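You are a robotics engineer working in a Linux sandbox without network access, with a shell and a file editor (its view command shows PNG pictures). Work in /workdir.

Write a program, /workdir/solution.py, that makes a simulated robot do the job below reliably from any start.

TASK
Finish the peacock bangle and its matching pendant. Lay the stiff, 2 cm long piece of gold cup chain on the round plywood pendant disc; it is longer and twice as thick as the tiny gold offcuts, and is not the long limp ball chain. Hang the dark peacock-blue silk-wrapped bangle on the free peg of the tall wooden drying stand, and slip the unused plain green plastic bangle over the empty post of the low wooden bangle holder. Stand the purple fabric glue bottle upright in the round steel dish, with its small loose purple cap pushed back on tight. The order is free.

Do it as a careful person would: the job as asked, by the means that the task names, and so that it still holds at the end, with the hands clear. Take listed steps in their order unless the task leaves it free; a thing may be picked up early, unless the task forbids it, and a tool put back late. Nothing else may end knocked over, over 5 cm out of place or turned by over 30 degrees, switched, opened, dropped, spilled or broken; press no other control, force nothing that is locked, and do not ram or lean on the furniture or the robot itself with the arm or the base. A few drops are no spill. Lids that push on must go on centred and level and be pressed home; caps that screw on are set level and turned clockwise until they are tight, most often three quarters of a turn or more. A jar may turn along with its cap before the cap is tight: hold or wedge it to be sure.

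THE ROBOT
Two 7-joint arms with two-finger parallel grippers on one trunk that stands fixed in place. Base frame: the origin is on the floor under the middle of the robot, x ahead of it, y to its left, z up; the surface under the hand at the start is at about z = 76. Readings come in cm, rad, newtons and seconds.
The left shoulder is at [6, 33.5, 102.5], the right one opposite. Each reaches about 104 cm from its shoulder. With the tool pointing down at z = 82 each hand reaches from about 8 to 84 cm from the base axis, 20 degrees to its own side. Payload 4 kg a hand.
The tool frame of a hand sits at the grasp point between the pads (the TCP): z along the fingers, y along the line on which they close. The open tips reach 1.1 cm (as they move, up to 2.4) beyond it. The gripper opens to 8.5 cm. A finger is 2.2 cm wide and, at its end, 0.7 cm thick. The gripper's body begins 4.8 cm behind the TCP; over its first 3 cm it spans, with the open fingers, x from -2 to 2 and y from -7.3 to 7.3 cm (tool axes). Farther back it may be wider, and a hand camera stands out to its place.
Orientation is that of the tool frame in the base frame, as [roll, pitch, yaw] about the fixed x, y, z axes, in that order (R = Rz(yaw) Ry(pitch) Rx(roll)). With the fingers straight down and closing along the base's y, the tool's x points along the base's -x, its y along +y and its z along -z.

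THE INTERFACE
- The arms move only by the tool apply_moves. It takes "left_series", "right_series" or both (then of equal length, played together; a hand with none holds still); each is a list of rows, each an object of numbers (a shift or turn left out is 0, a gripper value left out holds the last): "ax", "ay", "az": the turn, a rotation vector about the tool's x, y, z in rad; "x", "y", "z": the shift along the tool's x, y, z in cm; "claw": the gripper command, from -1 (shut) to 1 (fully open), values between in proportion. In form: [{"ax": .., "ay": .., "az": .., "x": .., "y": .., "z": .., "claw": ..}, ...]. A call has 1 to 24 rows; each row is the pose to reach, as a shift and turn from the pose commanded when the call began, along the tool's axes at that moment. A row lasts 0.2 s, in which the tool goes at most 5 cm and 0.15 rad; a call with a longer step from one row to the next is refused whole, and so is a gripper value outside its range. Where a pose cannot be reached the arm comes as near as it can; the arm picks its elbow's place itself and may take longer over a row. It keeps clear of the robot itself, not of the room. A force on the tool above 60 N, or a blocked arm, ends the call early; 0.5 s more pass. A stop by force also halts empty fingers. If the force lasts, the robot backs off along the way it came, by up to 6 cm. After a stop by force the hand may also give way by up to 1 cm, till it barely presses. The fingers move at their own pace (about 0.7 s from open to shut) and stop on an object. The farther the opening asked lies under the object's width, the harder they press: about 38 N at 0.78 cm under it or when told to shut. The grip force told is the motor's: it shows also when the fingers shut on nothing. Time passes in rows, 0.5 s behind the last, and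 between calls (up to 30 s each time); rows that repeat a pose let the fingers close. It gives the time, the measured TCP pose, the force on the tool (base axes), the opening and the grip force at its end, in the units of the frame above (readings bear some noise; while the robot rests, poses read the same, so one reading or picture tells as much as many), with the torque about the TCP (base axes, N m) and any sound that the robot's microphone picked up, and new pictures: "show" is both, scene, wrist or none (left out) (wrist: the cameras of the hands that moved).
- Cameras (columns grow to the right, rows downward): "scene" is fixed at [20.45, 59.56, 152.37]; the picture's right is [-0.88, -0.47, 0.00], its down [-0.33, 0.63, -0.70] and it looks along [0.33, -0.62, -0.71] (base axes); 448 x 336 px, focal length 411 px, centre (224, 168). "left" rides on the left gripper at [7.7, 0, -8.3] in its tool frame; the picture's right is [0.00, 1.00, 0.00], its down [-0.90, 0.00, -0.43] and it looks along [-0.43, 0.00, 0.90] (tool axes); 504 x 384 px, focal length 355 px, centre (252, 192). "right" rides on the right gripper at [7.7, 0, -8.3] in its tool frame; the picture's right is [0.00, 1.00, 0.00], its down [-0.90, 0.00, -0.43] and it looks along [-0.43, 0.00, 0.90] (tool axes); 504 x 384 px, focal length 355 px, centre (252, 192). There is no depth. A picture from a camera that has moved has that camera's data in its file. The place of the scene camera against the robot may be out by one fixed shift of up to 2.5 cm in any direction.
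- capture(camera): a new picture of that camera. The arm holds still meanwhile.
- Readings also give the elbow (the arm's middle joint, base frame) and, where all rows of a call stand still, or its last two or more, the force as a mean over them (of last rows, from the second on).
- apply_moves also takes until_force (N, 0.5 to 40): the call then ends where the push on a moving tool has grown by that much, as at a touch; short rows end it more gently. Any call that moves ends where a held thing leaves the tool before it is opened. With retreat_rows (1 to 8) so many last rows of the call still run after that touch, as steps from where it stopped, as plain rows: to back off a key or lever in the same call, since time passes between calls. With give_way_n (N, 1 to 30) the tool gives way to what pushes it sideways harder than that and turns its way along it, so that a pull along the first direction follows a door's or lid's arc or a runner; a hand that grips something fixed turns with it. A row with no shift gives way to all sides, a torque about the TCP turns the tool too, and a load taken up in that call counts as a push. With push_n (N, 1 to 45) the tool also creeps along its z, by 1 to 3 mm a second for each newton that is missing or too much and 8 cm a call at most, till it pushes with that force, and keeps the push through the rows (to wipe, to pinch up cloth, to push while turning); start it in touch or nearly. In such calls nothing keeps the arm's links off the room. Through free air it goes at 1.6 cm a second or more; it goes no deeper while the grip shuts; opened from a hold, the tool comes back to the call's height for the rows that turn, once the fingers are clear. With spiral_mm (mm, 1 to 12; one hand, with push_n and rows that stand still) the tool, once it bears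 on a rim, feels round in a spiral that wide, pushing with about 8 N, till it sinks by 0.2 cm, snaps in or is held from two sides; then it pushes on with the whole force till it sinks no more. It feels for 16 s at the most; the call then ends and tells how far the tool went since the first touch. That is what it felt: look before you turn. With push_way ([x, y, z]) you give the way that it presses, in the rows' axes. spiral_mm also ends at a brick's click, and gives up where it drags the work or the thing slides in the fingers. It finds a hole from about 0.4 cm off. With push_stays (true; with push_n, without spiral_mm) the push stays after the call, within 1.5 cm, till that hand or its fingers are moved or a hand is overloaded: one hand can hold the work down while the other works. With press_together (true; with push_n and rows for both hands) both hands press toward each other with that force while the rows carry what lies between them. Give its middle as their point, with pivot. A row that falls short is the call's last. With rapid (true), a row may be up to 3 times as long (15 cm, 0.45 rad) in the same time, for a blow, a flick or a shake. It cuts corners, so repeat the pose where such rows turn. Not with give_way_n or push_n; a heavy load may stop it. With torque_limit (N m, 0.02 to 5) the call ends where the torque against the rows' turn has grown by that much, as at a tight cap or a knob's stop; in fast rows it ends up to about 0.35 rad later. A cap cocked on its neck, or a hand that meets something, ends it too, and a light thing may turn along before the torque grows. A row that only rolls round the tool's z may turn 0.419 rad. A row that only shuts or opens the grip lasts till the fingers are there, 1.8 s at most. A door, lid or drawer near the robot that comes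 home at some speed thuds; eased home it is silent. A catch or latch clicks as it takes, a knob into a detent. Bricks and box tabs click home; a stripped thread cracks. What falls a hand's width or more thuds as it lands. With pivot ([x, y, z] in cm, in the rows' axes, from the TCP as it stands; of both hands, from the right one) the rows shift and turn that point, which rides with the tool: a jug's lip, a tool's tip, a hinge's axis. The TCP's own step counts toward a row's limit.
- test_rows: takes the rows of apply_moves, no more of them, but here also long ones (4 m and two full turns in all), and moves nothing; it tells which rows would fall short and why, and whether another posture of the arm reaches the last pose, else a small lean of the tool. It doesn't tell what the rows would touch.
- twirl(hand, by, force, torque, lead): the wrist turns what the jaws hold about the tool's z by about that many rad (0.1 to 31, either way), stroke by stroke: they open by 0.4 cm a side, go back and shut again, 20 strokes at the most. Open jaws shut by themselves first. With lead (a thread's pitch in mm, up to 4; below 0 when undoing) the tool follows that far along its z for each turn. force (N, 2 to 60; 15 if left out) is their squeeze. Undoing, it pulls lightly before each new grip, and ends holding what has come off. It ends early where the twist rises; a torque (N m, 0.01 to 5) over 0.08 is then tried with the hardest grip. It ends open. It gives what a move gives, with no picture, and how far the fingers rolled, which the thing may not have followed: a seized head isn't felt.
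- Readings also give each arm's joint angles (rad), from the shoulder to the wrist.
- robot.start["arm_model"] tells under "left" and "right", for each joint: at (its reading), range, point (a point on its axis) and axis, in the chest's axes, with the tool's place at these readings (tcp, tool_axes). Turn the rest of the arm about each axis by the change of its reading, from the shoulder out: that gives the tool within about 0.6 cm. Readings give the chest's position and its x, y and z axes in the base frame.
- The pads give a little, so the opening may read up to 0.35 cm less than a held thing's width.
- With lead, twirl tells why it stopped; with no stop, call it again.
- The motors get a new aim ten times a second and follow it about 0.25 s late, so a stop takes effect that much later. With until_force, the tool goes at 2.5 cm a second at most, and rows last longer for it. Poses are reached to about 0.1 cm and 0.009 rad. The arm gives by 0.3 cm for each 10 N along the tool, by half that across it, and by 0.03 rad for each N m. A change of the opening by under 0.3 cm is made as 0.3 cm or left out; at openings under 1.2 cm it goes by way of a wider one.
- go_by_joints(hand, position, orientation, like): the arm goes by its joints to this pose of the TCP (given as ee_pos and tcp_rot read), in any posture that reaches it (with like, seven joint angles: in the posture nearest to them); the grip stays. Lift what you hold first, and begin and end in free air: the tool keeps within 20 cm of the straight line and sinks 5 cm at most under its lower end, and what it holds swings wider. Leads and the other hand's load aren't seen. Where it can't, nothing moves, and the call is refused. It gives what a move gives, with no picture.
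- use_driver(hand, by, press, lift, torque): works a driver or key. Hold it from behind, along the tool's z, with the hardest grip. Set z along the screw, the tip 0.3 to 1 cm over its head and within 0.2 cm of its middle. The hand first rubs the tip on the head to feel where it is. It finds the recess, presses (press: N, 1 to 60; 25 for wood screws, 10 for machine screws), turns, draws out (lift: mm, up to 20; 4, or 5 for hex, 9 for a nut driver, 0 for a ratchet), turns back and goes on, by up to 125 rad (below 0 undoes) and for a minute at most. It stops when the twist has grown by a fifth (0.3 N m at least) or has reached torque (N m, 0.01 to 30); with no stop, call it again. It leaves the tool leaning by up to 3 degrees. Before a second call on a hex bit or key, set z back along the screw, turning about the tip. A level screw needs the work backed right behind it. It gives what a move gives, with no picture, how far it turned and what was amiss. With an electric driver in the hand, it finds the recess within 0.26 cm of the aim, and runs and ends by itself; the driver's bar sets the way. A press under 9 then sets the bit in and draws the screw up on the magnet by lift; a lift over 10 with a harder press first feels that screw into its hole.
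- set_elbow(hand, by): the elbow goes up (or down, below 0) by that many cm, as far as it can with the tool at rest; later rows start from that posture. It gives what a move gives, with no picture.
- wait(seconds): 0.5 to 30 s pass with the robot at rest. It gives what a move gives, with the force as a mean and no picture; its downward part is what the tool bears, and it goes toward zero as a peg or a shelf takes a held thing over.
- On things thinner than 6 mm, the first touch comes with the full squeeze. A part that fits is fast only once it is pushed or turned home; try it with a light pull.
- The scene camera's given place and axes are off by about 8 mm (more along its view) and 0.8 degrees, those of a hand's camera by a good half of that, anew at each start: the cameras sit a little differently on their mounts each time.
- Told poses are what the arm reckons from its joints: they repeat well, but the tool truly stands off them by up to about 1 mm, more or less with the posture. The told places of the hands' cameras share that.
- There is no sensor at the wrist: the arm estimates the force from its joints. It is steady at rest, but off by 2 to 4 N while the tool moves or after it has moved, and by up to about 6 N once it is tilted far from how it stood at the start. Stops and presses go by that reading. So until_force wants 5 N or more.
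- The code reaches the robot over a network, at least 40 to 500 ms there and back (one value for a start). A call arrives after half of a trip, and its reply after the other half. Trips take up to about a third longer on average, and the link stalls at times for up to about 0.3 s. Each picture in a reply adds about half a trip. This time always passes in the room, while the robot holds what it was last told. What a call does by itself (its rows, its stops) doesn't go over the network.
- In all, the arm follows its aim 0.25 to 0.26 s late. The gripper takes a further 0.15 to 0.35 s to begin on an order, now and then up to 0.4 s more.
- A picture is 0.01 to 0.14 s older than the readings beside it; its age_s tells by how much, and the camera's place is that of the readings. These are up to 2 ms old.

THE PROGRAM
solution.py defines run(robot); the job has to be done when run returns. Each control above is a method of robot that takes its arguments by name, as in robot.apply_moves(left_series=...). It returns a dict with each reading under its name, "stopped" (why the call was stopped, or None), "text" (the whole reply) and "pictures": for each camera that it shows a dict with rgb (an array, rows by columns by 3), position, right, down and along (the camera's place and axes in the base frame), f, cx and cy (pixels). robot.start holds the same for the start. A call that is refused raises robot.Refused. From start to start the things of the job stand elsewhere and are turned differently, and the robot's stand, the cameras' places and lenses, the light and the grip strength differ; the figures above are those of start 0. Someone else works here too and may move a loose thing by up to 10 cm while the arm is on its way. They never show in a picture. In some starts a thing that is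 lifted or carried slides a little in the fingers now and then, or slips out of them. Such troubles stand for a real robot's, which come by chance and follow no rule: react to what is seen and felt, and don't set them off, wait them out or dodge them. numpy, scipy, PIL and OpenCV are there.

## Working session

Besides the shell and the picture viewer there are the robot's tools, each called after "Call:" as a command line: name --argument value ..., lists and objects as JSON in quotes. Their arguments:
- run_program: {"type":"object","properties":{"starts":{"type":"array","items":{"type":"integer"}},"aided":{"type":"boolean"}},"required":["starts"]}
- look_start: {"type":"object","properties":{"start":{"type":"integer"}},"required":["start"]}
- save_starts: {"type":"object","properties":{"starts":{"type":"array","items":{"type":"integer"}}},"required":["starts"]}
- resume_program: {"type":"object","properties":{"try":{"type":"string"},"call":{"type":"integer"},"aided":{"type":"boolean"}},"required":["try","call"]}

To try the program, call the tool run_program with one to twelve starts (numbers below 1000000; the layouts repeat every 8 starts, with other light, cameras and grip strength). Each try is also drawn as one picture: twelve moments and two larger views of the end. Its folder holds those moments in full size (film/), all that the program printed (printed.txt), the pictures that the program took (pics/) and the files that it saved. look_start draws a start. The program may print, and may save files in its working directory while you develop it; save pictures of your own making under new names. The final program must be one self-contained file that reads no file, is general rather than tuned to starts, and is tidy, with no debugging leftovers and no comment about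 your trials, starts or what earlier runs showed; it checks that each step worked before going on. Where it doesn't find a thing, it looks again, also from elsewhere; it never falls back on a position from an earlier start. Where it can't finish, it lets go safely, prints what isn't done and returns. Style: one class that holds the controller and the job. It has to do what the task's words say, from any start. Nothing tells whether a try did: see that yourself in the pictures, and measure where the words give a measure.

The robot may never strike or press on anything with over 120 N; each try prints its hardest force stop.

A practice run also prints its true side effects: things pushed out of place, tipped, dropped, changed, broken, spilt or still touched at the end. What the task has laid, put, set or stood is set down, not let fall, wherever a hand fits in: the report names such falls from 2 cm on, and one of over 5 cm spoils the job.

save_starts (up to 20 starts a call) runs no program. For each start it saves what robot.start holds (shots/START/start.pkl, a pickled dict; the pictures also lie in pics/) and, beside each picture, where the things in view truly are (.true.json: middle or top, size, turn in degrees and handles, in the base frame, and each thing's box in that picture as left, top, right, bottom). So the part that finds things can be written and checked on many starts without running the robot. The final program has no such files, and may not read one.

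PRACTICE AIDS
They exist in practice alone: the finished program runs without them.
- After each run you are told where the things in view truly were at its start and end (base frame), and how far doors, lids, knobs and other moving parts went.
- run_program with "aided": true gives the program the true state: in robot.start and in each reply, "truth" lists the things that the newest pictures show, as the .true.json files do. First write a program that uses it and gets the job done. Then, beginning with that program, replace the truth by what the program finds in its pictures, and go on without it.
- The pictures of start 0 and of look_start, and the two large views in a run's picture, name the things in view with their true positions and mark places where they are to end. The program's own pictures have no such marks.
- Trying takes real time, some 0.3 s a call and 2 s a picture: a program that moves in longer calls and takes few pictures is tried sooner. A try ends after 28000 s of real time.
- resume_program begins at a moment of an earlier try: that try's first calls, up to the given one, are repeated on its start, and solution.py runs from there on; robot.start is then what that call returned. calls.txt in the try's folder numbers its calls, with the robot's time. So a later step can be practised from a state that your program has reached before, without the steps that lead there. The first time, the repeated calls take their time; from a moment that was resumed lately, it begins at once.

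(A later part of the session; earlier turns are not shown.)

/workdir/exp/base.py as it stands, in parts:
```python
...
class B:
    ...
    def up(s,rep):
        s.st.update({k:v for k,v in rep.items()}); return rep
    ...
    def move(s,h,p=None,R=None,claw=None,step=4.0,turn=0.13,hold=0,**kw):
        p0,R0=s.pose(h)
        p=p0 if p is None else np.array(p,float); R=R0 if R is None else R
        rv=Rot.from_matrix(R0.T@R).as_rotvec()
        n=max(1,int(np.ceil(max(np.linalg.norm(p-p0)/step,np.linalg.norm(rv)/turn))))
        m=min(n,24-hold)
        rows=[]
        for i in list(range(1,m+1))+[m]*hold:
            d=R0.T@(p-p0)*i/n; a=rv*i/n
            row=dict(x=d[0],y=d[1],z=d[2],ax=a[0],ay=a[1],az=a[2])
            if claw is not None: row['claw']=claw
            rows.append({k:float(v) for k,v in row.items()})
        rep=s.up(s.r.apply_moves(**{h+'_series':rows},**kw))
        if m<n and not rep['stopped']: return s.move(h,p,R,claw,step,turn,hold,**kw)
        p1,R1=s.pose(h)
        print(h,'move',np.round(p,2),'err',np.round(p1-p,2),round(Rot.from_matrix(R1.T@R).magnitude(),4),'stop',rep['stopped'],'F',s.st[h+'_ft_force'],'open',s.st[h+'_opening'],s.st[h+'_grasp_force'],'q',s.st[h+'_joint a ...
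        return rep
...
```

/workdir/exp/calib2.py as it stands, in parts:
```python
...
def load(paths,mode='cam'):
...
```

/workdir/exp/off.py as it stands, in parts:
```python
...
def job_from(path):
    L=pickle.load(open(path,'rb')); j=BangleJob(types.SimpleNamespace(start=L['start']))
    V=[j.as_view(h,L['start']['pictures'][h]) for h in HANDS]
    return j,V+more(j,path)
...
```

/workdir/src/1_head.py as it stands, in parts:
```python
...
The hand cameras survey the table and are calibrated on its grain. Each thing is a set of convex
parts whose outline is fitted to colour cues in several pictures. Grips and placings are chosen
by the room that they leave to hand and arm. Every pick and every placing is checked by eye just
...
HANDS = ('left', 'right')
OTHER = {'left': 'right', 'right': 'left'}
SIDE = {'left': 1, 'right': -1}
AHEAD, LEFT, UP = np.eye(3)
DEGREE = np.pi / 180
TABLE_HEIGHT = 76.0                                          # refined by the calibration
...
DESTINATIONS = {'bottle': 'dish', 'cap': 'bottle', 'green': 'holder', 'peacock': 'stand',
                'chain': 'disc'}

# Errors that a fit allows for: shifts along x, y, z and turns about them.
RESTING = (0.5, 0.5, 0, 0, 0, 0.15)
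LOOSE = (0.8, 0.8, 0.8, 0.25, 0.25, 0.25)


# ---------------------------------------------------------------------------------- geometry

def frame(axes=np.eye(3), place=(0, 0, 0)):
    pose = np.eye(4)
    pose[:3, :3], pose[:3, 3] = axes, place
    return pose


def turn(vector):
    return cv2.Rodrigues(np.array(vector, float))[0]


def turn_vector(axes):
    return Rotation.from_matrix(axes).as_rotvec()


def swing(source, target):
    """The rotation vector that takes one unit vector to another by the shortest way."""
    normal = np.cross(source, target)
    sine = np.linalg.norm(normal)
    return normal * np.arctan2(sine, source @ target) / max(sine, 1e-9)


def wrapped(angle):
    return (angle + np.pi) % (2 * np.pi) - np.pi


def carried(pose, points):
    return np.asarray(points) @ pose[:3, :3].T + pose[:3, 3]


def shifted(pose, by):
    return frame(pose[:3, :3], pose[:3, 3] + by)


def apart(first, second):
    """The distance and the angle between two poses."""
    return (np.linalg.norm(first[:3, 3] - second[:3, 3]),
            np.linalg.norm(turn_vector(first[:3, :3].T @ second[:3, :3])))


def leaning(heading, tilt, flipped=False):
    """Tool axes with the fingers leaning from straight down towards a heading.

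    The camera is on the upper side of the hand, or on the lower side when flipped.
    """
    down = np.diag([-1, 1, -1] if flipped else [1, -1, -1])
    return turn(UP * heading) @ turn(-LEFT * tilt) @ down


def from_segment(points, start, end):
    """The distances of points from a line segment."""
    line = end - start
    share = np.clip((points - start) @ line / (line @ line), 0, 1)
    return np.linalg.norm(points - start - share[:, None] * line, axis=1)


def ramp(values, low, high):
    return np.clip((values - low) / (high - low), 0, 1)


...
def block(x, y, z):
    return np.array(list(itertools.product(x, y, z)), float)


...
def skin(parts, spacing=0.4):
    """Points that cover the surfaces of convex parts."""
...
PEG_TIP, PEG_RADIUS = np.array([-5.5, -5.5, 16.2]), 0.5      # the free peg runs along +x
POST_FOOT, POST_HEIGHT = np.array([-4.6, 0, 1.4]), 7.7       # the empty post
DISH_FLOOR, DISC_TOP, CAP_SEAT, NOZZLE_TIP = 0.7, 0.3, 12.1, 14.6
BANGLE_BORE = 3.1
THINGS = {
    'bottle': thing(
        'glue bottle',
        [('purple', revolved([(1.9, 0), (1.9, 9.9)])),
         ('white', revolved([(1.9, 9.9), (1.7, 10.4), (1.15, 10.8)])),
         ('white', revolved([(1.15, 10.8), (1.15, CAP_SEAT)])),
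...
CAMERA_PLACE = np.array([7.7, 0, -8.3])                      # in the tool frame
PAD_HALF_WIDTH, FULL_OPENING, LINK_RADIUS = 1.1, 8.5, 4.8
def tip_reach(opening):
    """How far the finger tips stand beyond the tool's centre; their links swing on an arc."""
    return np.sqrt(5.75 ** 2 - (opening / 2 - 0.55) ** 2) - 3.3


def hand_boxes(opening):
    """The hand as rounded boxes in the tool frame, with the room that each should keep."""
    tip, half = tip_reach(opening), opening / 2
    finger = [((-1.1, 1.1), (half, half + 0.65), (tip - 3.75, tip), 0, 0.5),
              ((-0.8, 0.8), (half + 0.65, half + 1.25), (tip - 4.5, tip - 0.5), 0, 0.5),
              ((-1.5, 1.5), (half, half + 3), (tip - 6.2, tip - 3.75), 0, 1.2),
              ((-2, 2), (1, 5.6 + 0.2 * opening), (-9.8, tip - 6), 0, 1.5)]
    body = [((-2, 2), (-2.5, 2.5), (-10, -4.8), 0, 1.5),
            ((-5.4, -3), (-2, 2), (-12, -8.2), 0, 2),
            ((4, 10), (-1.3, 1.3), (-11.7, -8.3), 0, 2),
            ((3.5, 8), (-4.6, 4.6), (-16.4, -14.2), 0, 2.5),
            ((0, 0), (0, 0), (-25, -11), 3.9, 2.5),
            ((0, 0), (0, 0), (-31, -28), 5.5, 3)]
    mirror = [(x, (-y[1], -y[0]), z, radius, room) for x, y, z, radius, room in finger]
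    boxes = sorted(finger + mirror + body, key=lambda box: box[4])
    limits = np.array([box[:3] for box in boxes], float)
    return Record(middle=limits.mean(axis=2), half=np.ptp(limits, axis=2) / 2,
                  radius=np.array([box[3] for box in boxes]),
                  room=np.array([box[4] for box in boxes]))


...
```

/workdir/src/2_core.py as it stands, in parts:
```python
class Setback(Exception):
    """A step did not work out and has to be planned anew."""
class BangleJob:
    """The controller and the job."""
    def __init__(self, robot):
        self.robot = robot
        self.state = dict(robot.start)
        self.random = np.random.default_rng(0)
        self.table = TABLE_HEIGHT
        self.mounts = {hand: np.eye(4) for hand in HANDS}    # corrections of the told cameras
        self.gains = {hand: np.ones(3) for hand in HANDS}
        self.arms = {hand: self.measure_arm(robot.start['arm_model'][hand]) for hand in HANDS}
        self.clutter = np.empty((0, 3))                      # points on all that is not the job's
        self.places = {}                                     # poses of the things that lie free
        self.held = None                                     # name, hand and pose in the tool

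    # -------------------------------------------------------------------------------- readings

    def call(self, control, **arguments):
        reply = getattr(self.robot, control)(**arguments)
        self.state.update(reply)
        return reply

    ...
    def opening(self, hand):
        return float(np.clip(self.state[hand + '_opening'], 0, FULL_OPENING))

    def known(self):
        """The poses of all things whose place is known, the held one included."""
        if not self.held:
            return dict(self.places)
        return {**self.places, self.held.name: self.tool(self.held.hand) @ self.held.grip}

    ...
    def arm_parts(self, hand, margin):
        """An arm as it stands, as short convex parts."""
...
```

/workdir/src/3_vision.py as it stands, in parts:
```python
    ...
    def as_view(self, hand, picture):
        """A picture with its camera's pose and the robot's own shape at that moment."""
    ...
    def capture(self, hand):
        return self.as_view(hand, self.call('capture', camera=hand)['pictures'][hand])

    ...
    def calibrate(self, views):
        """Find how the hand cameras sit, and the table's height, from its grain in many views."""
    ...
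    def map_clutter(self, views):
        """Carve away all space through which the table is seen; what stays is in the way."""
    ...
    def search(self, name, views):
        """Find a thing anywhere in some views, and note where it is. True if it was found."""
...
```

```bash
cd /workdir; python3 - <<'E'
s=open('src/1_head.py').read()
s=s.replace("""LOOSE = (0.8, 0.8, 0.8, 0.25, 0.25, 0.25)
""","""LOOSE = (0.8, 0.8, 0.8, 0.25, 0.25, 0.25)
IN_HAND = (0.5, 0.03, 0.5, 0.01, 0.15, 0.01)

# Camera places (x, y, z) and tool headings and tilts of the left hand's survey; the right mirrors.
SURVEY = ((52, 32, 124, 15, 20), (50, 10, 122, -55, 20), (66, 2, 120, -35, 30),
          (84, 6, 118, -15, 40), (88, 26, 120, 5, 38), (74, 22, 120, 35, 32),
          (64, 20, 114, 55, 30), (48, 30, 116, -5, 45))

# How each thing is taken and put.
#   contact: where the pads meet its axis; sink: how far their lowest corner goes below that;
#   floor: how high they stay above its underside; angles: between fingers and axis, best first;
#   width, opening, squeeze: its width, and the openings asked before and while it is held;
#   run_up: the straight last stretch of a placing; play: the error that may be taken out unseen.
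HANDLING = {
    'bottle': Record(contact=7.2, sink=1.3, floor=0.5, angles=(57, 50, 64, 72, 82),
                     width=3.8, opening=6.0, squeeze=0, run_up=4.5, play=1.0),
    'cap': Record(contact=1.7, sink=0.8, floor=0.2, angles=(55, 47, 63, 38),
                  width=1.2, opening=3.0, squeeze=0, run_up=3.8, play=0.12),
    'green': Record(contact=0, sink=0.3, floor=0.35, angles=(35, 43, 27, 50),
                    width=6.8, opening=8.3, squeeze=0, run_up=10.0, play=1.5),
    'peacock': Record(contact=0, sink=0.3, floor=0.35, angles=(42, 35, 49, 27),
                      width=7.0, opening=8.5, squeeze=6.1, run_up=7.5, play=1.5),
    'chain': Record(contact=0.2, sink=0, floor=0.4, angles=(0, 8, 16, 24, 32),
                    width=0.37, opening=1.6, squeeze=0, run_up=7.0, play=1.5),
}
""")
s=s.replace('''def leaning(''','''def between(start, end, stride=3.5):
    """Poses on the straight way from one pose to another, each within one row of the last."""
    distance, angle = apart(start, end)
    count = int(max(distance / stride, angle / 0.12)) + 1
    vector = turn_vector(start[:3, :3].T @ end[:3, :3])
    return [frame(start[:3, :3] @ turn(vector * share),
                  start[:3, 3] + (end[:3, 3] - start[:3, 3]) * share)
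            for share in np.arange(1, count + 1) / count]


def drawn_back(tool, by):
    return shifted(tool, -by * tool[:3, 2])


def leaning(''')
open('src/1_head.py','w').write(s)
E
cat > src/4_plan.py <<'E'
    # -------------------------------------------------------------------------------- planning

    def posture(self, hand, tool):
        """The arm for a tool pose with its elbow at the highest, and how near its limits it is."""
        arm = self.arms[hand]
        wrist = tool[:3, 3] - arm.hand * tool[:3, 2]
        span = wrist - arm.shoulder
        stretch = np.linalg.norm(span)
        length = np.clip(stretch, 15, arm.upper + arm.fore - 0.01)
        lift = np.arccos((arm.upper ** 2 + length ** 2 - arm.fore ** 2) / (2 * arm.upper * length))
        bend = np.arccos((length ** 2 - arm.upper ** 2 - arm.fore ** 2) / (2 * arm.upper * arm.fore))
        azimuth, pitch = np.arctan2(span[1], span[0]), np.arccos(span[2] / stretch) - lift
        upper_arm = turn(UP * azimuth) @ turn(LEFT * pitch)
        rest = (upper_arm @ turn(LEFT * bend)).T @ tool[:3, :3] * [-1, -1, 1]
        fifth = wrapped(2 * np.arctan2(rest[1, 2], rest[0, 2])) / 2
        sixth = np.arctan2(rest[0, 2] * np.cos(fifth) + rest[1, 2] * np.sin(fifth), rest[2, 2])
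        twist = np.arctan2(rest[1, 0] - rest[0, 1], rest[0, 0] + rest[1, 1])
        seventh = wrapped(twist - fifth)
        nearness = ramp(np.array([stretch, stretch, abs(sixth), max(abs(twist), abs(seventh))]),
                        np.array([68, 31, 1.7, 2.4]), np.array([72.9, 26, 1.98, 2.9]))
        return Record(joints=[-azimuth, pitch, 0, bend, fifth, sixth, seventh], twist=twist,
                      azimuth=azimuth, span=span, stretch=stretch, wrist=wrist,
                      elbow=arm.shoulder + arm.upper * upper_arm[:, 2],
                      strain=np.inf if nearness.max() >= 1 else 2 * nearness @ nearness)

    def obstacles(self, but=None, arm=None):
        """Points on all that lies on the table, and on an arm if one is named."""
        clouds = [carried(pose, THINGS[name].points)
                  for name, pose in self.places.items() if name != but]
        if arm:
            clouds.append(skin(self.arm_parts(arm, 2), 2.5))
            if self.held and self.held.hand == arm:
                clouds.append(carried(self.known()[self.held.name], THINGS[self.held.name].points))
        return np.concatenate([self.clutter] + clouds)

    def crowding(self, hand, tool, boxes, points, extra=0.0):
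        """The cost of how near hand and arm come to obstacles and table; TOUCH or more if they hit."""
        room = boxes.room + extra
        local = (points - tool[:3, 3]) @ tool[:3, :3]
        bulk = boxes.half + (boxes.radius + room)[:, None]
        local = local[((local > (boxes.middle - bulk).min(axis=0))
                       & (local < (boxes.middle + bulk).max(axis=0))).all(axis=1)]
        beyond = np.maximum(abs(local[:, None] - boxes.middle) - boxes.half, 0)
        gaps = np.sqrt((beyond ** 2).sum(axis=2).min(axis=0, initial=1e4))
        heights = tool[2, 3] + boxes.middle @ tool[2, :3] - boxes.half @ abs(tool[2, :3])
        finger_tips = boxes.room < 1                         # these may go down to the table
        gaps = np.minimum(gaps, np.where(finger_tips, 100, heights - self.table)) - boxes.radius
        posture = self.posture(hand, tool)
        high = points[points[:, 2] > min(posture.wrist[2], posture.elbow[2]) - 10]
        links = [from_segment(high, posture.elbow, end).min(initial=100) - LINK_RADIUS
                 for end in (posture.wrist, self.arms[hand].shoulder)]
        gaps, room = np.append(gaps, links), np.append(room, [3 + extra] * 2)
        short = np.clip(1 - gaps / room, 0, 1)
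        return 2 * short @ short + np.where(room - extra < 1, TOUCH / 5, TOUCH) @ (gaps < 0.05)

    def cheapest(self, hand, options, trouble):
        """The best of some (cost, tool pose) options, counting strain and a further trouble."""
        best = Record(cost=TOUCH, tool=None)
        rated = [(cost + self.posture(hand, tool).strain, tool) for cost, tool in options]
        for cost, tool in sorted(rated, key=lambda option: option[0]):
            if cost >= best.cost:
                break
            cost += trouble(tool)
            if cost < best.cost:
                best = Record(cost=cost, tool=tool)
        return best

    def grasps(self, name, angle, flipped):
        """Tool poses all round a thing's axis that put the pads on it."""
        pose, rule = self.places[name], HANDLING[name]
        axes = pose[:3, :3]
        if name in BANGLES and axes[2, 2] < 0:
            axes = axes * [1, -1, -1]
        if name != 'chain':
            axes = axes @ turn(UP * np.arctan2(axes[2, 1], axes[2, 0] + 1e-9))
        underside = carried(pose, THINGS[name].corners)[:, 2].min()
        for spin in np.arange(24) * np.pi / 12:
            tool = axes @ leaning(spin, angle * DEGREE, flipped)
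            askew = abs(np.sin(spin)) if name == 'chain' else 0     # it turns into line when gripped
            if tool[2, 2] > -0.1 or abs(tool[2, 1]) > 0.2 or askew > 0.6:
                continue
            corner = carried(pose, rule.contact * UP) - rule.sink * UP
            corner[2] = max(corner[2], underside + rule.floor + abs(tool[2, 1]) * rule.opening / 2)
            to_tip = PAD_HALF_WIDTH * np.clip(tool[2, 0] / 0.5, -1, 1) * tool[:, 0]
            place = corner + to_tip - tip_reach(rule.squeeze or rule.width) * tool[:, 2]
            place[2] += PAD_HALF_WIDTH * abs(tool[2, 0]) - to_tip[2]
            yield 10 * askew ** 2 + 10 * abs(tool[2, 1]), frame(tool, place)

    def grip_of(self, name, tool):
        """A thing's pose in a tool that closes on it: centred, and square to the pads."""
        pose = np.linalg.inv(tool) @ self.places[name]
        axis = pose[:3, 2] * [1, 0, 1] / np.hypot(pose[0, 2], pose[2, 2])
        if name in BANGLES and axis[2] > 0:
            axis = -axis
        return frame(np.column_stack([np.cross(LEFT, axis), LEFT, axis]), pose[:3, 3] * [1, 0, 1])

    def goal(self, name):
        """Where a thing is to end: its place, its axis, and the way on which it goes there."""
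        pose = self.places[DESTINATIONS[name]]
        if name == 'peacock':
            hanging = PEG_TIP + 4 * AHEAD - (BANGLE_BORE - PEG_RADIUS) * UP
            return Record(place=carried(pose, hanging), axis=-pose[:3, 0], way=pose[:3, 0])
        place = {'bottle': DISH_FLOOR * UP, 'cap': CAP_SEAT * UP, 'green': POST_FOOT + 0.6 * UP,
                 'chain': DISC_TOP * UP}[name]
        return Record(place=carried(pose, place), axis=pose[:3, 2], way=-pose[:3, 2])

    def free_spot(self, name):
        """A goal on the bare table where both hands reach it."""
        points = self.obstacles(but=name)[:, :2]
        spots = block(np.arange(48, 72, 2), np.arange(-14, 15, 2), [self.table])
        room = np.array([np.linalg.norm(points - spot[:2], axis=1).min() for spot in spots])
        spot = spots[np.argmax(np.minimum(room, 10) - 0.1 * np.hypot(*(spots[:, :2] - [58, 0]).T))]
        return Record(place=spot - THINGS[name].corners[:, 2].min() * UP, axis=UP, way=-UP)

    def best_placing(self, name, hand, grip, goal, points, like=None):
        """The tool pose that puts a held thing at a goal, turned about its axis as suits best."""
        rule, options = HANDLING[name], []
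        boxes, across = hand_boxes(rule.opening), np.cross(UP, goal.way)
        leans = (0, -1, 1) if across @ across > 0.5 else (0,)       # a hanging bangle rights itself
        for nod, slew in itertools.product(leans, leans):
            axes = turn(0.25 * (nod * across + slew * UP)) @ turn(swing(UP, goal.axis))
            for spin in np.arange(24) * np.pi / 12:
                tool = frame(axes @ turn(UP * spin), goal.place) @ np.linalg.inv(grip)
                change = 0 if like is None else 1.5 * min(apart(like, tool)[1], 0.5)
                options.append((0.4 * abs(nod) + 0.6 * abs(slew) + change, tool))

        def trouble(tool):
            stations = shifted(tool, -rule.run_up * goal.way), drawn_back(tool, STAND_OFF)
            return (self.crowding(hand, tool, boxes, points)
                    + max(self.crowding(hand, pose, boxes, points)
                          + self.posture(hand, pose).strain / 2 for pose in stations)
                    + 0.4 * abs(wrapped(self.posture(hand, tool).joints[4])))

        return self.cheapest(hand, options, trouble)

    def plan(self, name, goal):
        """The hand and the grasp with which a thing is best taken to a goal, or None."""
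        rule, plans = HANDLING[name], []
        everything, others = self.obstacles(), self.obstacles(but=name)
        wide, shut = hand_boxes(rule.opening), hand_boxes(rule.width)
        for hand, (rank, angle), flipped in itertools.product(HANDS, enumerate(rule.angles),
                                                              (False, True)):
            def trouble(tool):
                hover = drawn_back(tool, STAND_OFF)
                return (max(self.crowding(hand, tool, wide, everything),
                            self.crowding(hand, tool, shut, others),
                            self.crowding(hand, drawn_back(tool, 3), wide, everything),
                            self.crowding(hand, hover, wide, everything))
                        + self.posture(hand, hover).strain / 2
                        + 0.2 * abs(self.posture(hand, tool).joints[4]))

            doubts = [(cost + self.doubt(hand, tool), tool)
                      for cost, tool in self.grasps(name, angle, flipped)]
            grasp = self.cheapest(hand, doubts, trouble)
            if grasp.tool is not None:
                placing = self.best_placing(name, hand, self.grip_of(name, grasp.tool), goal, others)
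                plans.append(Record(hand=hand, grasp=grasp.tool,
                                    cost=grasp.cost + placing.cost + 0.3 * rank ** 1.5))
        best = min(plans, key=lambda plan: plan.cost, default=None)
        return best if best and best.cost < TOUCH else None

    def doubt(self, hand, tool):
        """A cost for a grasp much like one that has failed."""
        return 2 * sum(failed.hand == hand and (np.array(apart(failed.grasp, tool)) < (2, 0.4)).all()
                       for failed in self.failed)

    def vantage(self, hand, target, distance, wishes):
        """A tool pose whose camera has a clear sight of a point, near one of some directions."""
        points, boxes, options = self.obstacles(arm=OTHER[hand]), hand_boxes(FULL_OPENING), []
        for heading, slope, farther, flipped in itertools.product(
                np.arange(24) * np.pi / 12, (20, 35, 50, 70, 90), (1, 1.3, 1.7), (False, True)):
            sight = leaning(heading, (90 - slope) * DEGREE)[:, 2]
            axes = leaning(heading, (90 - slope + (-20 if flipped else 20)) * DEGREE, flipped)
            eye = target - distance * farther * sight
            options.append((6 * (1 - max(np.dot(wishes, sight))) + 2 * farther + 0.3 * flipped,
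                            frame(axes, eye - axes @ CAMERA_PLACE)))
        beside = points[np.linalg.norm(points - target, axis=1) > 7]

        def trouble(tool):
            gap = from_segment(beside, carried(tool, CAMERA_PLACE), target).min(initial=100)
            return self.crowding(hand, tool, boxes, points, 2) + 4 * ramp(gap, 3, 1)

        return self.cheapest(hand, options, trouble).tool

E
cat > src/5_move.py <<'E'
    # ---------------------------------------------------------------------------------- moving

    def rows(self, hand, poses):
        from_tool = np.linalg.inv(self.tool(hand))
        steps = [from_tool @ pose for pose in poses]
        return [dict(zip(('x', 'y', 'z', 'ax', 'ay', 'az'),
                         map(float, [*step[:3, 3], *turn_vector(step[:3, :3])]))) for step in steps]

    def follow(self, hand, stations, stride=3.5, **options):
        """Move straight from station to station. Returns why it stopped, or None."""
        stations = [self.tool(hand)] + list(stations)
        poses = [pose for leg in zip(stations, stations[1:]) for pose in between(*leg, stride)]
        for first in range(0, len(poses), 21):
            batch = poses[first:first + 21]
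            lead = between(self.tool(hand), batch[0], 4.5)
            if len(lead) > 2:
                raise Setback('the arm did not follow')
            batch = lead + batch[1:] + batch[-1:] * (2 if first + 21 >= len(poses) else 0)
            reply = self.call('apply_moves', **{hand + '_series': self.rows(hand, batch)}, **options)
            if reply['stopped']:
                return reply['stopped']
        return None

    def move(self, hand, stations, **options):
        """Move where nothing is to be touched, and make sure of arriving."""
        stopped = self.follow(hand, stations, **options)
        if stopped:
            raise Setback(f'the {hand} hand was stopped: {stopped}')
        distance, angle = apart(self.tool(hand), stations[-1])
        if distance > 1 or angle > 0.08:
            raise Setback(f'the {hand} hand fell short')

    def feel(self, hand, tool, force=5, stride=0.3):
        """Go towards a pose until something is touched. Returns how far short of it that was."""
        self.follow(hand, [tool], stride, until_force=force)
        return apart(self.tool(hand), tool)[0]

    def set_opening(self, hand, opening):
        self.call('apply_moves', **{hand + '_series': [{'claw': 2 * opening / FULL_OPENING - 1}]})

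    def within_reach(self, hand, tool, most=71.5):
        posture = self.posture(hand, tool)
        return shifted(tool, posture.span * (np.clip(posture.stretch, 26, most) / posture.stretch - 1))

    def crossing(self, hand, goal, level):
        """Poses at one height from over the tool to over a goal, rolling as the wrist allows."""
        ends = self.tool(hand), goal
        here, there = (self.posture(hand, pose) for pose in ends)
        swings = np.array([swing(-UP, pose[:3, 2]) for pose in ends])
        spins = [np.arctan2(*(turn(-vector) @ pose[:3, 0])[1::-1])
                 for vector, pose in zip(swings, ends)]
        joints = self.state[hand + '_joint angles']
        roll = there.azimuth - here.azimuth - there.twist + joints[4] + joints[6]
        roll += wrapped(spins[1] - spins[0] - roll)
        shift, lean = goal[:3, 3] - ends[0][:3, 3], swings[1] - swings[0]
        count = int(max(np.hypot(*shift[:2]) / 3, (abs(roll) + np.linalg.norm(lean)) / 0.115)) + 2
        most = max(71.5, here.stretch, there.stretch)
        return [self.within_reach(hand, frame(
            turn(swings[0] + share * lean) @ leaning(spins[0] + share * roll, 0),
            [*(ends[0][:2, 3] + share * shift[:2]), level]), most)
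            for share in np.linspace(0, 1, count)]

    def travel(self, hand, goal):
        """Take the tool to a pose: up, across as low as leaves room to all things, and down."""
        start, points = self.tool(hand), self.obstacles(arm=OTHER[hand])
        boxes = hand_boxes(self.opening(hand))
        if self.held and self.held.hand == hand:
            boxes = hand_boxes(self.opening(hand),
                               carried(self.held.grip, THINGS[self.held.name].corners))
        routes = []
        for rise in range(0, 31, 3):
            across = self.crossing(hand, goal, max(start[2, 3], goal[2, 3]) + rise)
            upright = between(start, across[0])[1:] + between(across[-1], goal)[:-1]
            cost = max(self.crowding(hand, pose, boxes, points, 2) for pose in across)
            cost += TOUCH * any(self.crowding(hand, pose, boxes, points) >= TOUCH for pose in upright)
            routes.append((cost + 0.02 * rise, across + [goal]))
            if cost < 0.1:
                break
        cost, route = min(routes, key=lambda option: option[0])
        if cost >= TOUCH:
            raise Setback(f'the {hand} hand has no free way')
        samples = [route[i] for i in sorted({*np.linspace(0, len(route) - 2, 23).astype(int)})]
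        verdict = self.call('test_rows', **{hand + '_series': self.rows(hand, samples + [goal])})
        if 'fall short' not in verdict['text']:
            self.move(hand, route)
            return
        self.make_way(hand)
        across = self.crossing(hand, goal, max(route[0][2, 3], self.table + 36))
        self.follow(hand, across[:1])
        self.call('go_by_joints', hand=hand, position=across[-1][:3, 3].tolist(),
                  orientation=Rotation.from_matrix(across[-1][:3, :3]).as_euler('xyz').tolist(),
                  like=[float(angle) for angle in self.posture(hand, across[-1]).joints])
        self.move(hand, [goal])

    def park(self, hand):
        """Take a hand out to its side, high above the table."""
        pose = frame(leaning(SIDE[hand] * 30 * DEGREE, 20 * DEGREE),
                     [42, SIDE[hand] * 56, self.table + 36])
        if apart(self.tool(hand), pose)[0] > 2:
            self.travel(hand, pose)

    def make_way(self, hand):
        """Lift the other hand's claim on the table, unless it is busy."""

E
cat > src/6_job.py <<'E'
    # --------------------------------------------------------------------------------- looking

    def look(self, hand, target, distance, wishes):
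        """A picture of a point, as a list that is empty if the hand can get none."""
        tool = self.vantage(hand, target, distance, wishes)
        if tool is None:
            return []
        if self.opening(hand) < FULL_OPENING - 1:
            self.set_opening(hand, FULL_OPENING)
        self.travel(hand, tool)
        return [self.capture(hand)]

    def free_hands(self):
        return [hand for hand in HANDS if not (self.held and self.held.hand == hand)]

    def survey(self):
        """Picture the whole table, each time from other places, and find what is missing."""
        first = self.surveys == 0
        views = [self.as_view(hand, self.state['pictures'][hand]) for hand in HANDS if first]
        for hand in HANDS:
            self.park(hand)
        for hand in self.free_hands():
            self.set_opening(hand, FULL_OPENING)
            for x, y, z, heading, tilt in SURVEY + self.random.uniform(-5, 5, 5) * (not first):
                axes = leaning(SIDE[hand] * heading * DEGREE, tilt * DEGREE)
                eye = [x, SIDE[hand] * y, z + self.table - TABLE_HEIGHT]
                self.travel(hand, self.within_reach(hand, frame(axes, eye - axes @ CAMERA_PLACE)))
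                views.append(self.capture(hand))
            self.park(hand)
        self.surveys += 1
        if first:
            self.calibrate(views)
        for name in self.loose_things():
            if name not in self.places or not self.confirm(name, views):
                self.search(name, views)
        if not self.held:
            self.map_clutter(views)

    def loose_things(self):
        return [name for name in THINGS if not (self.held and name == self.held.name)
                and not (self.capped and name == 'cap')]

    def confirm(self, name, views, spread=RESTING):
        """Whether a thing is still seen about where it was; if so its pose is refined."""
        fit = self.fit(name, self.places[name], views, spread)
        if fit.match < THINGS[name].least_match or fit.visible < 0.1:
            return False
        self.places[name] = fit.pose
        return True

    def relocate(self, name, last):
        """Look for a thing round the place where it was last, and then all over the table."""
        hand = min(self.free_hands(), key=lambda h: np.linalg.norm(self.arms[h].shoulder - last))
        self.places.pop(name, None)
        self.park(OTHER[hand])
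        last = np.array([*last[:2], self.table + 2])
        views = [view for heading in (0, 120, 240) for view in self.look(
            hand, last, 38, [leaning(heading * DEGREE, 22 * DEGREE)[:, 2]])]
        for other in self.loose_things():
            if other in self.places and other != name:
                self.confirm(other, views)
        if not (views and self.search(name, views)):
            self.survey()
        if name not in self.places:
            raise Setback(f'the {THINGS[name].title} is not to be found')

    def measure_grip(self, views):
        """See how the held thing sits in the fingers."""
        name, hand = self.held.name, self.held.hand
        rule, tool = HANDLING[name], self.tool(hand)
        slack = self.opening(hand) - (rule.squeeze or rule.width)
        if not -min(0.6, 0.4 * rule.width) < slack < 0.4:
            raise Setback('the fingers do not hold it')
        if name == 'chain':                                  # the pads hide it
            return
        narrowed = self.opening(hand) / rule.width if rule.squeeze else 1
        squashed = np.diag([2 - narrowed, narrowed, 1, 1])
        fit = self.fit(name, tool @ self.held.grip @ squashed, views, IN_HAND, tool[:3, :3])
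        if fit.match < 0.3:
            raise Setback('it is not seen in the fingers')
        self.held.grip = np.linalg.inv(tool) @ fit.pose @ np.linalg.inv(squashed)

    # ----------------------------------------------------------------------------------- steps

    def pick(self, name, plan):
        """Take a thing, making sure by eye that it is there, first from afar and then close by."""
        hand, rule = plan.hand, HANDLING[name]
        in_thing = np.linalg.inv(self.places[name]) @ plan.grasp
        self.park(OTHER[hand])
        self.set_opening(hand, rule.opening)
        self.travel(hand, drawn_back(plan.grasp, STAND_OFF))
        spread = RESTING[:5] + (0,) if self.is_round(name) else RESTING
        for most in (1.5, 0.5):
            before = self.places[name] @ in_thing
            there = self.confirm(name, [self.capture(hand)], spread)
            grasp = self.places[name] @ in_thing
            if not there or apart(before, grasp)[0] > most:
                self.lost = name
                raise Setback('it is not where it was')
            if apart(self.tool(hand), grasp)[0] > 0.1:
                near = drawn_back(grasp, min(4, apart(self.tool(hand), grasp)[0]))
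                if most > 1:
                    self.move(hand, [near])
                if self.feel(hand, grasp, force=10, stride=0.5) > 0.4:
                    self.failed.append(plan)
                    raise Setback('the fingers met something')
        if name == 'chain':
            self.feel(hand, shifted(self.tool(hand), -1.0 * UP), stride=0.2)
        self.set_opening(hand, rule.squeeze)
        self.held = Record(name=name, hand=hand, grip=self.grip_of(name, self.tool(hand)))
        del self.places[name]
        self.move(hand, [self.within_reach(hand, shifted(self.tool(hand), 4 * UP), 72.9)], stride=1.5)
        self.measure_grip([] if name == 'chain' else [self.capture(hand)])

    def is_round(self, name):
        return THINGS[name].round_when_upright and abs(self.places[name][2, 2]) > 0.99

    def both_views(self, name, target, aim):
        """Pictures of a point from the holding hand and, from the side, from the other."""
        hand = self.held.hand
        if name == 'chain':
            return [self.capture(hand)]
        if aim:
            across = self.tool(hand)[:3, 1] * [1, 1, 0]
            across *= 0.87 / np.linalg.norm(across)
            side = self.look(OTHER[hand], target, 22, [across - 0.5 * UP, -across - 0.5 * UP])
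        else:
            side = [self.capture(OTHER[hand])]
        return side + [self.capture(hand)]

    def line_up(self, name):
        """Bring the held thing to the start of its run-up. Returns the tool's pose at the goal."""
        hand, rule, destination = self.held.hand, HANDLING[name], DESTINATIONS[name]
        watched, above = None, 9 if name == 'peacock' else 0
        for _ in range(8):
            goal = self.goal(name)
            tool = self.best_placing(name, hand, self.held.grip, goal, self.obstacles(),
                                     None if watched is None else self.tool(hand)).tool
            if tool is None:
                raise Setback('it cannot be put in its place with this grip')
            start = shifted(tool, -rule.run_up * goal.way + (THREAD_HIGH if name == 'peacock' else 0) * UP)
            distance, angle = apart(self.tool(hand), start)
            if watched is not None and distance < rule.play and angle < 0.15:
                self.move(hand, [start])
                return tool
            if watched is not None and distance < above + 3 and angle < 0.4:
                self.move(hand, [start])
            else:
                self.park(OTHER[hand])
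                watched = None
                self.travel(hand, shifted(start, above * UP))
            target = carried(self.known()[name], THINGS[name].middle) / 2 + goal.place / 2
            views = self.both_views(name, target, watched is None)
            watched = target
            self.measure_grip(views)
            if not self.confirm(destination, views):
                watched = None
                self.relocate(destination, goal.place)
        raise Setback('it could not be lined up')

    def press_cap(self, way):
        """Push the cap down the nozzle, harder each time, until it is heard to snap."""
        hand = self.held.hand
        for force in (16, 21, 26):
            reply = self.call('apply_moves', **{hand + '_series': [{'z': 0.0}] * 6}, push_n=force,
                              push_way=(way @ self.tool(hand)[:3, :3]).tolist())
            if 'snap' in reply['text']:
                return True
        return False

    def put(self, name):
        """Put the held thing in its place, let go and see where it has ended."""
        hand, rule = self.held.hand, HANDLING[name]
        tool, goal = self.line_up(name), self.goal(name)
        if name == 'peacock':
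            short = self.feel(hand, shifted(tool, THREAD_HIGH * UP), force=8, stride=0.5)
            if short < 0.5:
                self.feel(hand, tool)
        else:
            short = self.feel(hand, shifted(tool, -1.0 * goal.way), force=7, stride=0.5)
            if short < 0.5:
                short = self.feel(hand, shifted(tool, (0 if name == 'green' else 0.6) * goal.way), stride=0.2) - 0.6
        if short > 0.5:
            raise Setback('it met something on the way in')
        if name == 'cap':
            self.capped = self.press_cap(goal.way)
        self.release()
        views = [self.capture(h) for h in (HANDS if name != 'chain' else [hand])]
        if not self.confirm(name, views, LOOSE if name != 'chain' else RESTING):
            self.lost = name
            raise Setback('it is not seen where it was put')

    def release(self):
        name, hand = self.held.name, self.held.hand
        self.places[name] = self.known()[name]
        self.held = None
        self.set_opening(hand, HANDLING[name].opening)
        self.move(hand, [self.within_reach(hand, drawn_back(self.tool(hand), STAND_OFF), 72.9)], stride=2)

    def work(self):
        self.survey()
        for name in DESTINATIONS:
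            plan = self.plan(name, self.goal(name))
            self.pick(name, plan)
            self.put(name)
        for hand in HANDS:
            self.park(hand)


def run(robot):
    BangleJob(robot).work()
E
python3 - <<'E'
s=open('/workdir/src/1_head.py').read()
s=s.replace("""                'chain': 'disc'}
""","""                'chain': 'disc'}
BANGLES = ('green', 'peacock')

STAND_OFF = 9.0                                              # a straight approach or retreat
THREAD_HIGH = 1.6                                            # a bangle's lift while it goes on the peg
TOUCH = 40.0                                                 # the planning cost of a collision
""")
s=s.replace('''def hand_boxes(opening):
    """The hand as rounded boxes in the tool frame, with the room that each should keep."""''','''def hand_boxes(opening, load=None):
    """The hand and its load as rounded boxes in the tool frame, and the room each should keep."""''')
s=s.replace("""    boxes = sorted(finger + mirror + body, key=lambda box: box[4])
""","""    boxes = finger + mirror + body
    if load is not None:
        boxes.append((*zip(load.min(axis=0), load.max(axis=0)), 0, 0.9))
""")
open('/workdir/src/1_head.py','w').write(s)
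s=open('/workdir/src/2_core.py').read()
s=s.replace("""pose in the tool
""","""pose in the tool
        self.capped = False
        self.surveys = 0
        self.failed = []                                     # plans whose grasp did not work
""")
open('/workdir/src/2_core.py','w').write(s)
E
cat > exp/t3.py <<'E'
from off import *
def desc(j,h,T):
    z=T[:3,2]; p=j.posture(h,T)
    return 'p%s hd %4.0f tilt %2.0f cam %s yz %.2f q%s d%.0f'%(T[:3,3].round(0),np.degrees(np.arctan2(z[1],z[0])),np.degrees(np.arccos(-z[2])),'up' if T[2,0]>0 else 'dn',T[2,1],np.round(p.joints[4:],1),p.stretch)
if __name__=='__main__':
  for s in map(int,sys.argv[1:]):
    j,V=job_from(f'runs/009_start{s}/log.pkl'); j.places,j.clutter,j.table,j.mounts,j.gains=pickle.load(open(f'exp/w{s}.pkl','rb'))
    if s==8:
        for v in V[2::3]:
            j.state=v.state; p=j.posture(v.hand,j.tool(v.hand)); print(np.round(p.joints,2),np.round(v.state[v.hand+'_joint angles'],2),(p.elbow-v.state[v.hand+'_elbow']).round(0))
    for n in DESTINATIONS:
        t=time.time(); g=j.goal(n); p=j.plan(n,g)
        if p is None: print(s,n,'NONE'); continue
        grip=j.grip_of(n,p.grasp); q=j.best_placing(n,p.hand,grip,g,j.obstacles(but=n))
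        print(s,'%-7s %-5s %.1f/%.1f'%(n,p.hand,p.cost,q.cost),desc(j,p.hand,p.grasp),'->',desc(j,p.hand,q.tool),'%.1fs'%(time.time()-t))
        j.places[n]=q.tool@grip
E
python3 exp/t3.py 8 5 4 14
```

```text
[ 0.18  0.01  0.    1.62  0.16  1.2  -0.47] [-0.09  0.02 -0.25  1.61  0.16  1.2  -0.46] [-0. -0.  0.]
[ 0.36  0.82  0.    0.78  0.09  0.84 -0.14] [ 0.31  0.82 -0.12  0.78  0.2   0.85 -0.18] [-1. -1.  0.]
[ 0.08 -0.13  0.    2.29 -0.05  0.2   0.06] [ 0.77 -0.18  0.62  2.31  0.56  0.23 -0.52] [-1. -5.  0.]
[-0.43  0.47  0.    1.24  0.11  0.93 -0.22] [ 0.22  0.48 -0.34  1.24  0.11  0.92  0.08] [-2.  4.  0.]
[-0.52  0.67  0.    1.08 -0.53  1.36  1.58] [ 0.66  0.67  0.32  1.1   0.33  1.3  -1.46] [ 2. -3.  0.]
8 bottle  right 1.4/1.2 p[68. -5. 79.] hd    4 tilt 33 cam up yz -0.00 q[-0.9  0.3  1.3] d53 -> p[ 90. -20.  84.] hd  -30 tilt 57 cam dn yz 0.00 q[-1.2  0.8 -1.4] d67 0.4s
8 cap     right 0.6/0.1 p[53. -5. 79.] hd  123 tilt 47 cam up yz 0.00 q[ 0.8  1.3 -2.4] d60 -> p[ 90. -21.  92.] hd   15 tilt 47 cam up yz 0.00 q[ 0.3  0.3 -0.4] d64 1.3s
8 green   right 0.6/0.3 p[ 73. -11.  78.] hd   16 tilt 43 cam up yz 0.00 q[ 0.3 -0.2 -0.2] d50 -> p[47. 26. 80.] hd   60 tilt 43 cam up yz 0.00 q[-0.5 -0.2  0.5] d51 1.3s
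8 peacock left  0.6/0.5 p[75.  9. 79.] hd   46 tilt 42 cam up yz 0.00 q[ 0.8  1.1 -1.8] d67 -> p[ 48. -35.  90.] hd  -14 tilt 50 cam dn yz -0.26 q[1.  0.9 1.2] d66 3.4s
8 chain   left  0.2/0.2 p[39. -6. 79.] hd    0 tilt  0 cam dn yz 0.00 q[ 0.   0.8 -0.1] d52 -> p[39. 14. 79.] hd    0 tilt  0 cam dn yz 0.00 q[0.  0.5 2.3] d39 1.3s
5 bottle  right 1.4/0.1 p[73.  5. 79.] hd    4 tilt 33 cam dn yz 0.00 q[-0.6  0.6 -2.1] d63 -> p[92. -9. 84.] hd   15 tilt 57 cam up yz 0.00 q[ 0.3 -0.1 -0.3] d64 0.3s
5 cap     right 0.1/0.1 p[56.  5. 79.] hd   45 tilt 55 cam up yz 0.00 q[-0.2 -0.8  0. ] d39 -> p[92. -9. 92.] hd   15 tilt 55 cam up yz 0.00 q[-0.2  0.1  0.2] d64 1.0s
5 green   right 0.7/0.2 p[79. -1. 78.] hd   76 tilt 43 cam up yz 0.00 q[ 0.9  1.  -1.6] d68 -> p[52. 36. 80.] hd   60 tilt 43 cam up yz 0.00 q[ 0.4  0.2 -0.4] d62 1.0s
5 peacock left  0.5/0.3 p[80. 19. 78.] hd   43 tilt 42 cam dn yz 0.00 q[0.9 0.9 1.4] d65 -> p[ 53. -25.  90.] hd  -38 tilt 70 cam up yz 0.86 q[-0.5 -0.8 -0.9] d47 1.4s
5 chain   left  0.4/0.1 p[76. 30. 79.] hd    6 tilt  8 cam up yz 0.00 q[ 0.   1.  -0.2] d67 -> p[50. 22. 79.] hd   -0 tilt  8 cam up yz 0.00 q[ 0.1  0.4 -0.4] d42 0.7s
4 bottle  left  0.4/0.1 p[63.  0. 79.] hd    4 tilt 33 cam dn yz 0.00 q[1.  0.5 1.5] d53 -> p[ 80. -12.  84.] hd  -30 tilt 57 cam up yz 0.00 q[-0.2 -0.1  0.2] d61 0.8s
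4 cap     right 0.2/0.0 p[48.  0. 79.] hd  135 tilt 55 cam up yz 0.00 q[ 0.8  1.5 -2.5] d62 -> p[ 80. -13.  92.] hd   15 tilt 55 cam up yz 0.00 q[ 0.1 -0.2 -0.1] d52 1.5s
4 green   right 0.5/0.1 p[68. -6. 78.] hd   17 tilt 43 cam up yz 0.00 q[ 0.5 -0.3 -0.3] d47 -> p[42. 31. 80.] hd   60 tilt 43 cam up yz 0.00 q[ 0.1 -0.1 -0.1] d52 1.7s
4 peacock left  0.5/0.4 p[70. 14. 79.] hd   60 tilt 42 cam up yz 0.00 q[ 0.8  1.2 -2. ] d65 -> p[ 43. -31.  90.] hd   -1 tilt 48 cam dn yz -0.01 q[0.9 1.1 1.4] d66 4.0s
4 chain   left  0.2/0.2 p[67.  6. 79.] hd    0 tilt  0 cam dn yz 0.00 q[ 0.   1.2 -1.3] d67 -> p[42.  9. 79.] hd    0 tilt  0 cam dn yz 0.00 q[0.  0.6 2.3] d45 1.4s
14 bottle  right 1.5/1.3 p[73. -5. 79.] hd    4 tilt 33 cam up yz -0.00 q[-0.7  0.4  1. ] d58 -> p[ 91. -23.  84.] hd   45 tilt 57 cam dn yz 0.00 q[1.2 0.8 1.4] d68 0.3s
14 cap     right 0.5/0.1 p[56. -5. 79.] hd   44 tilt 47 cam up yz 0.00 q[-0.5 -0.6  0.1] d37 -> p[ 91. -22.  92.] hd   -0 tilt 47 cam up yz 0.00 q[-0.4  0.4  0.4] d65 1.0s
14 green   right 0.8/0.4 p[ 78. -10.  78.] hd   15 tilt 43 cam up yz 0.00 q[ 0.5 -0.1 -0.4] d55 -> p[52. 26. 80.] hd   -0 tilt 43 cam up yz 0.00 q[-0.9  0.9  1.8] d64 0.9s
14 peacock left  0.6/0.5 p[80.  9. 79.] hd   30 tilt 42 cam up yz 0.00 q[ 0.9  0.8 -1.6] d66 -> p[ 53. -35.  90.] hd  -14 tilt 50 cam dn yz -0.27 q[0.9 0.9 1.3] d68 2.4s
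14 chain   left  0.2/0.2 p[48. -6. 79.] hd    0 tilt  0 cam dn yz 0.00 q[0.  0.9 1.6] d58 -> p[54.  7. 79.] hd    0 tilt  0 cam dn yz 0.00 q[0.  0.8 2.4] d55 1.2s
```

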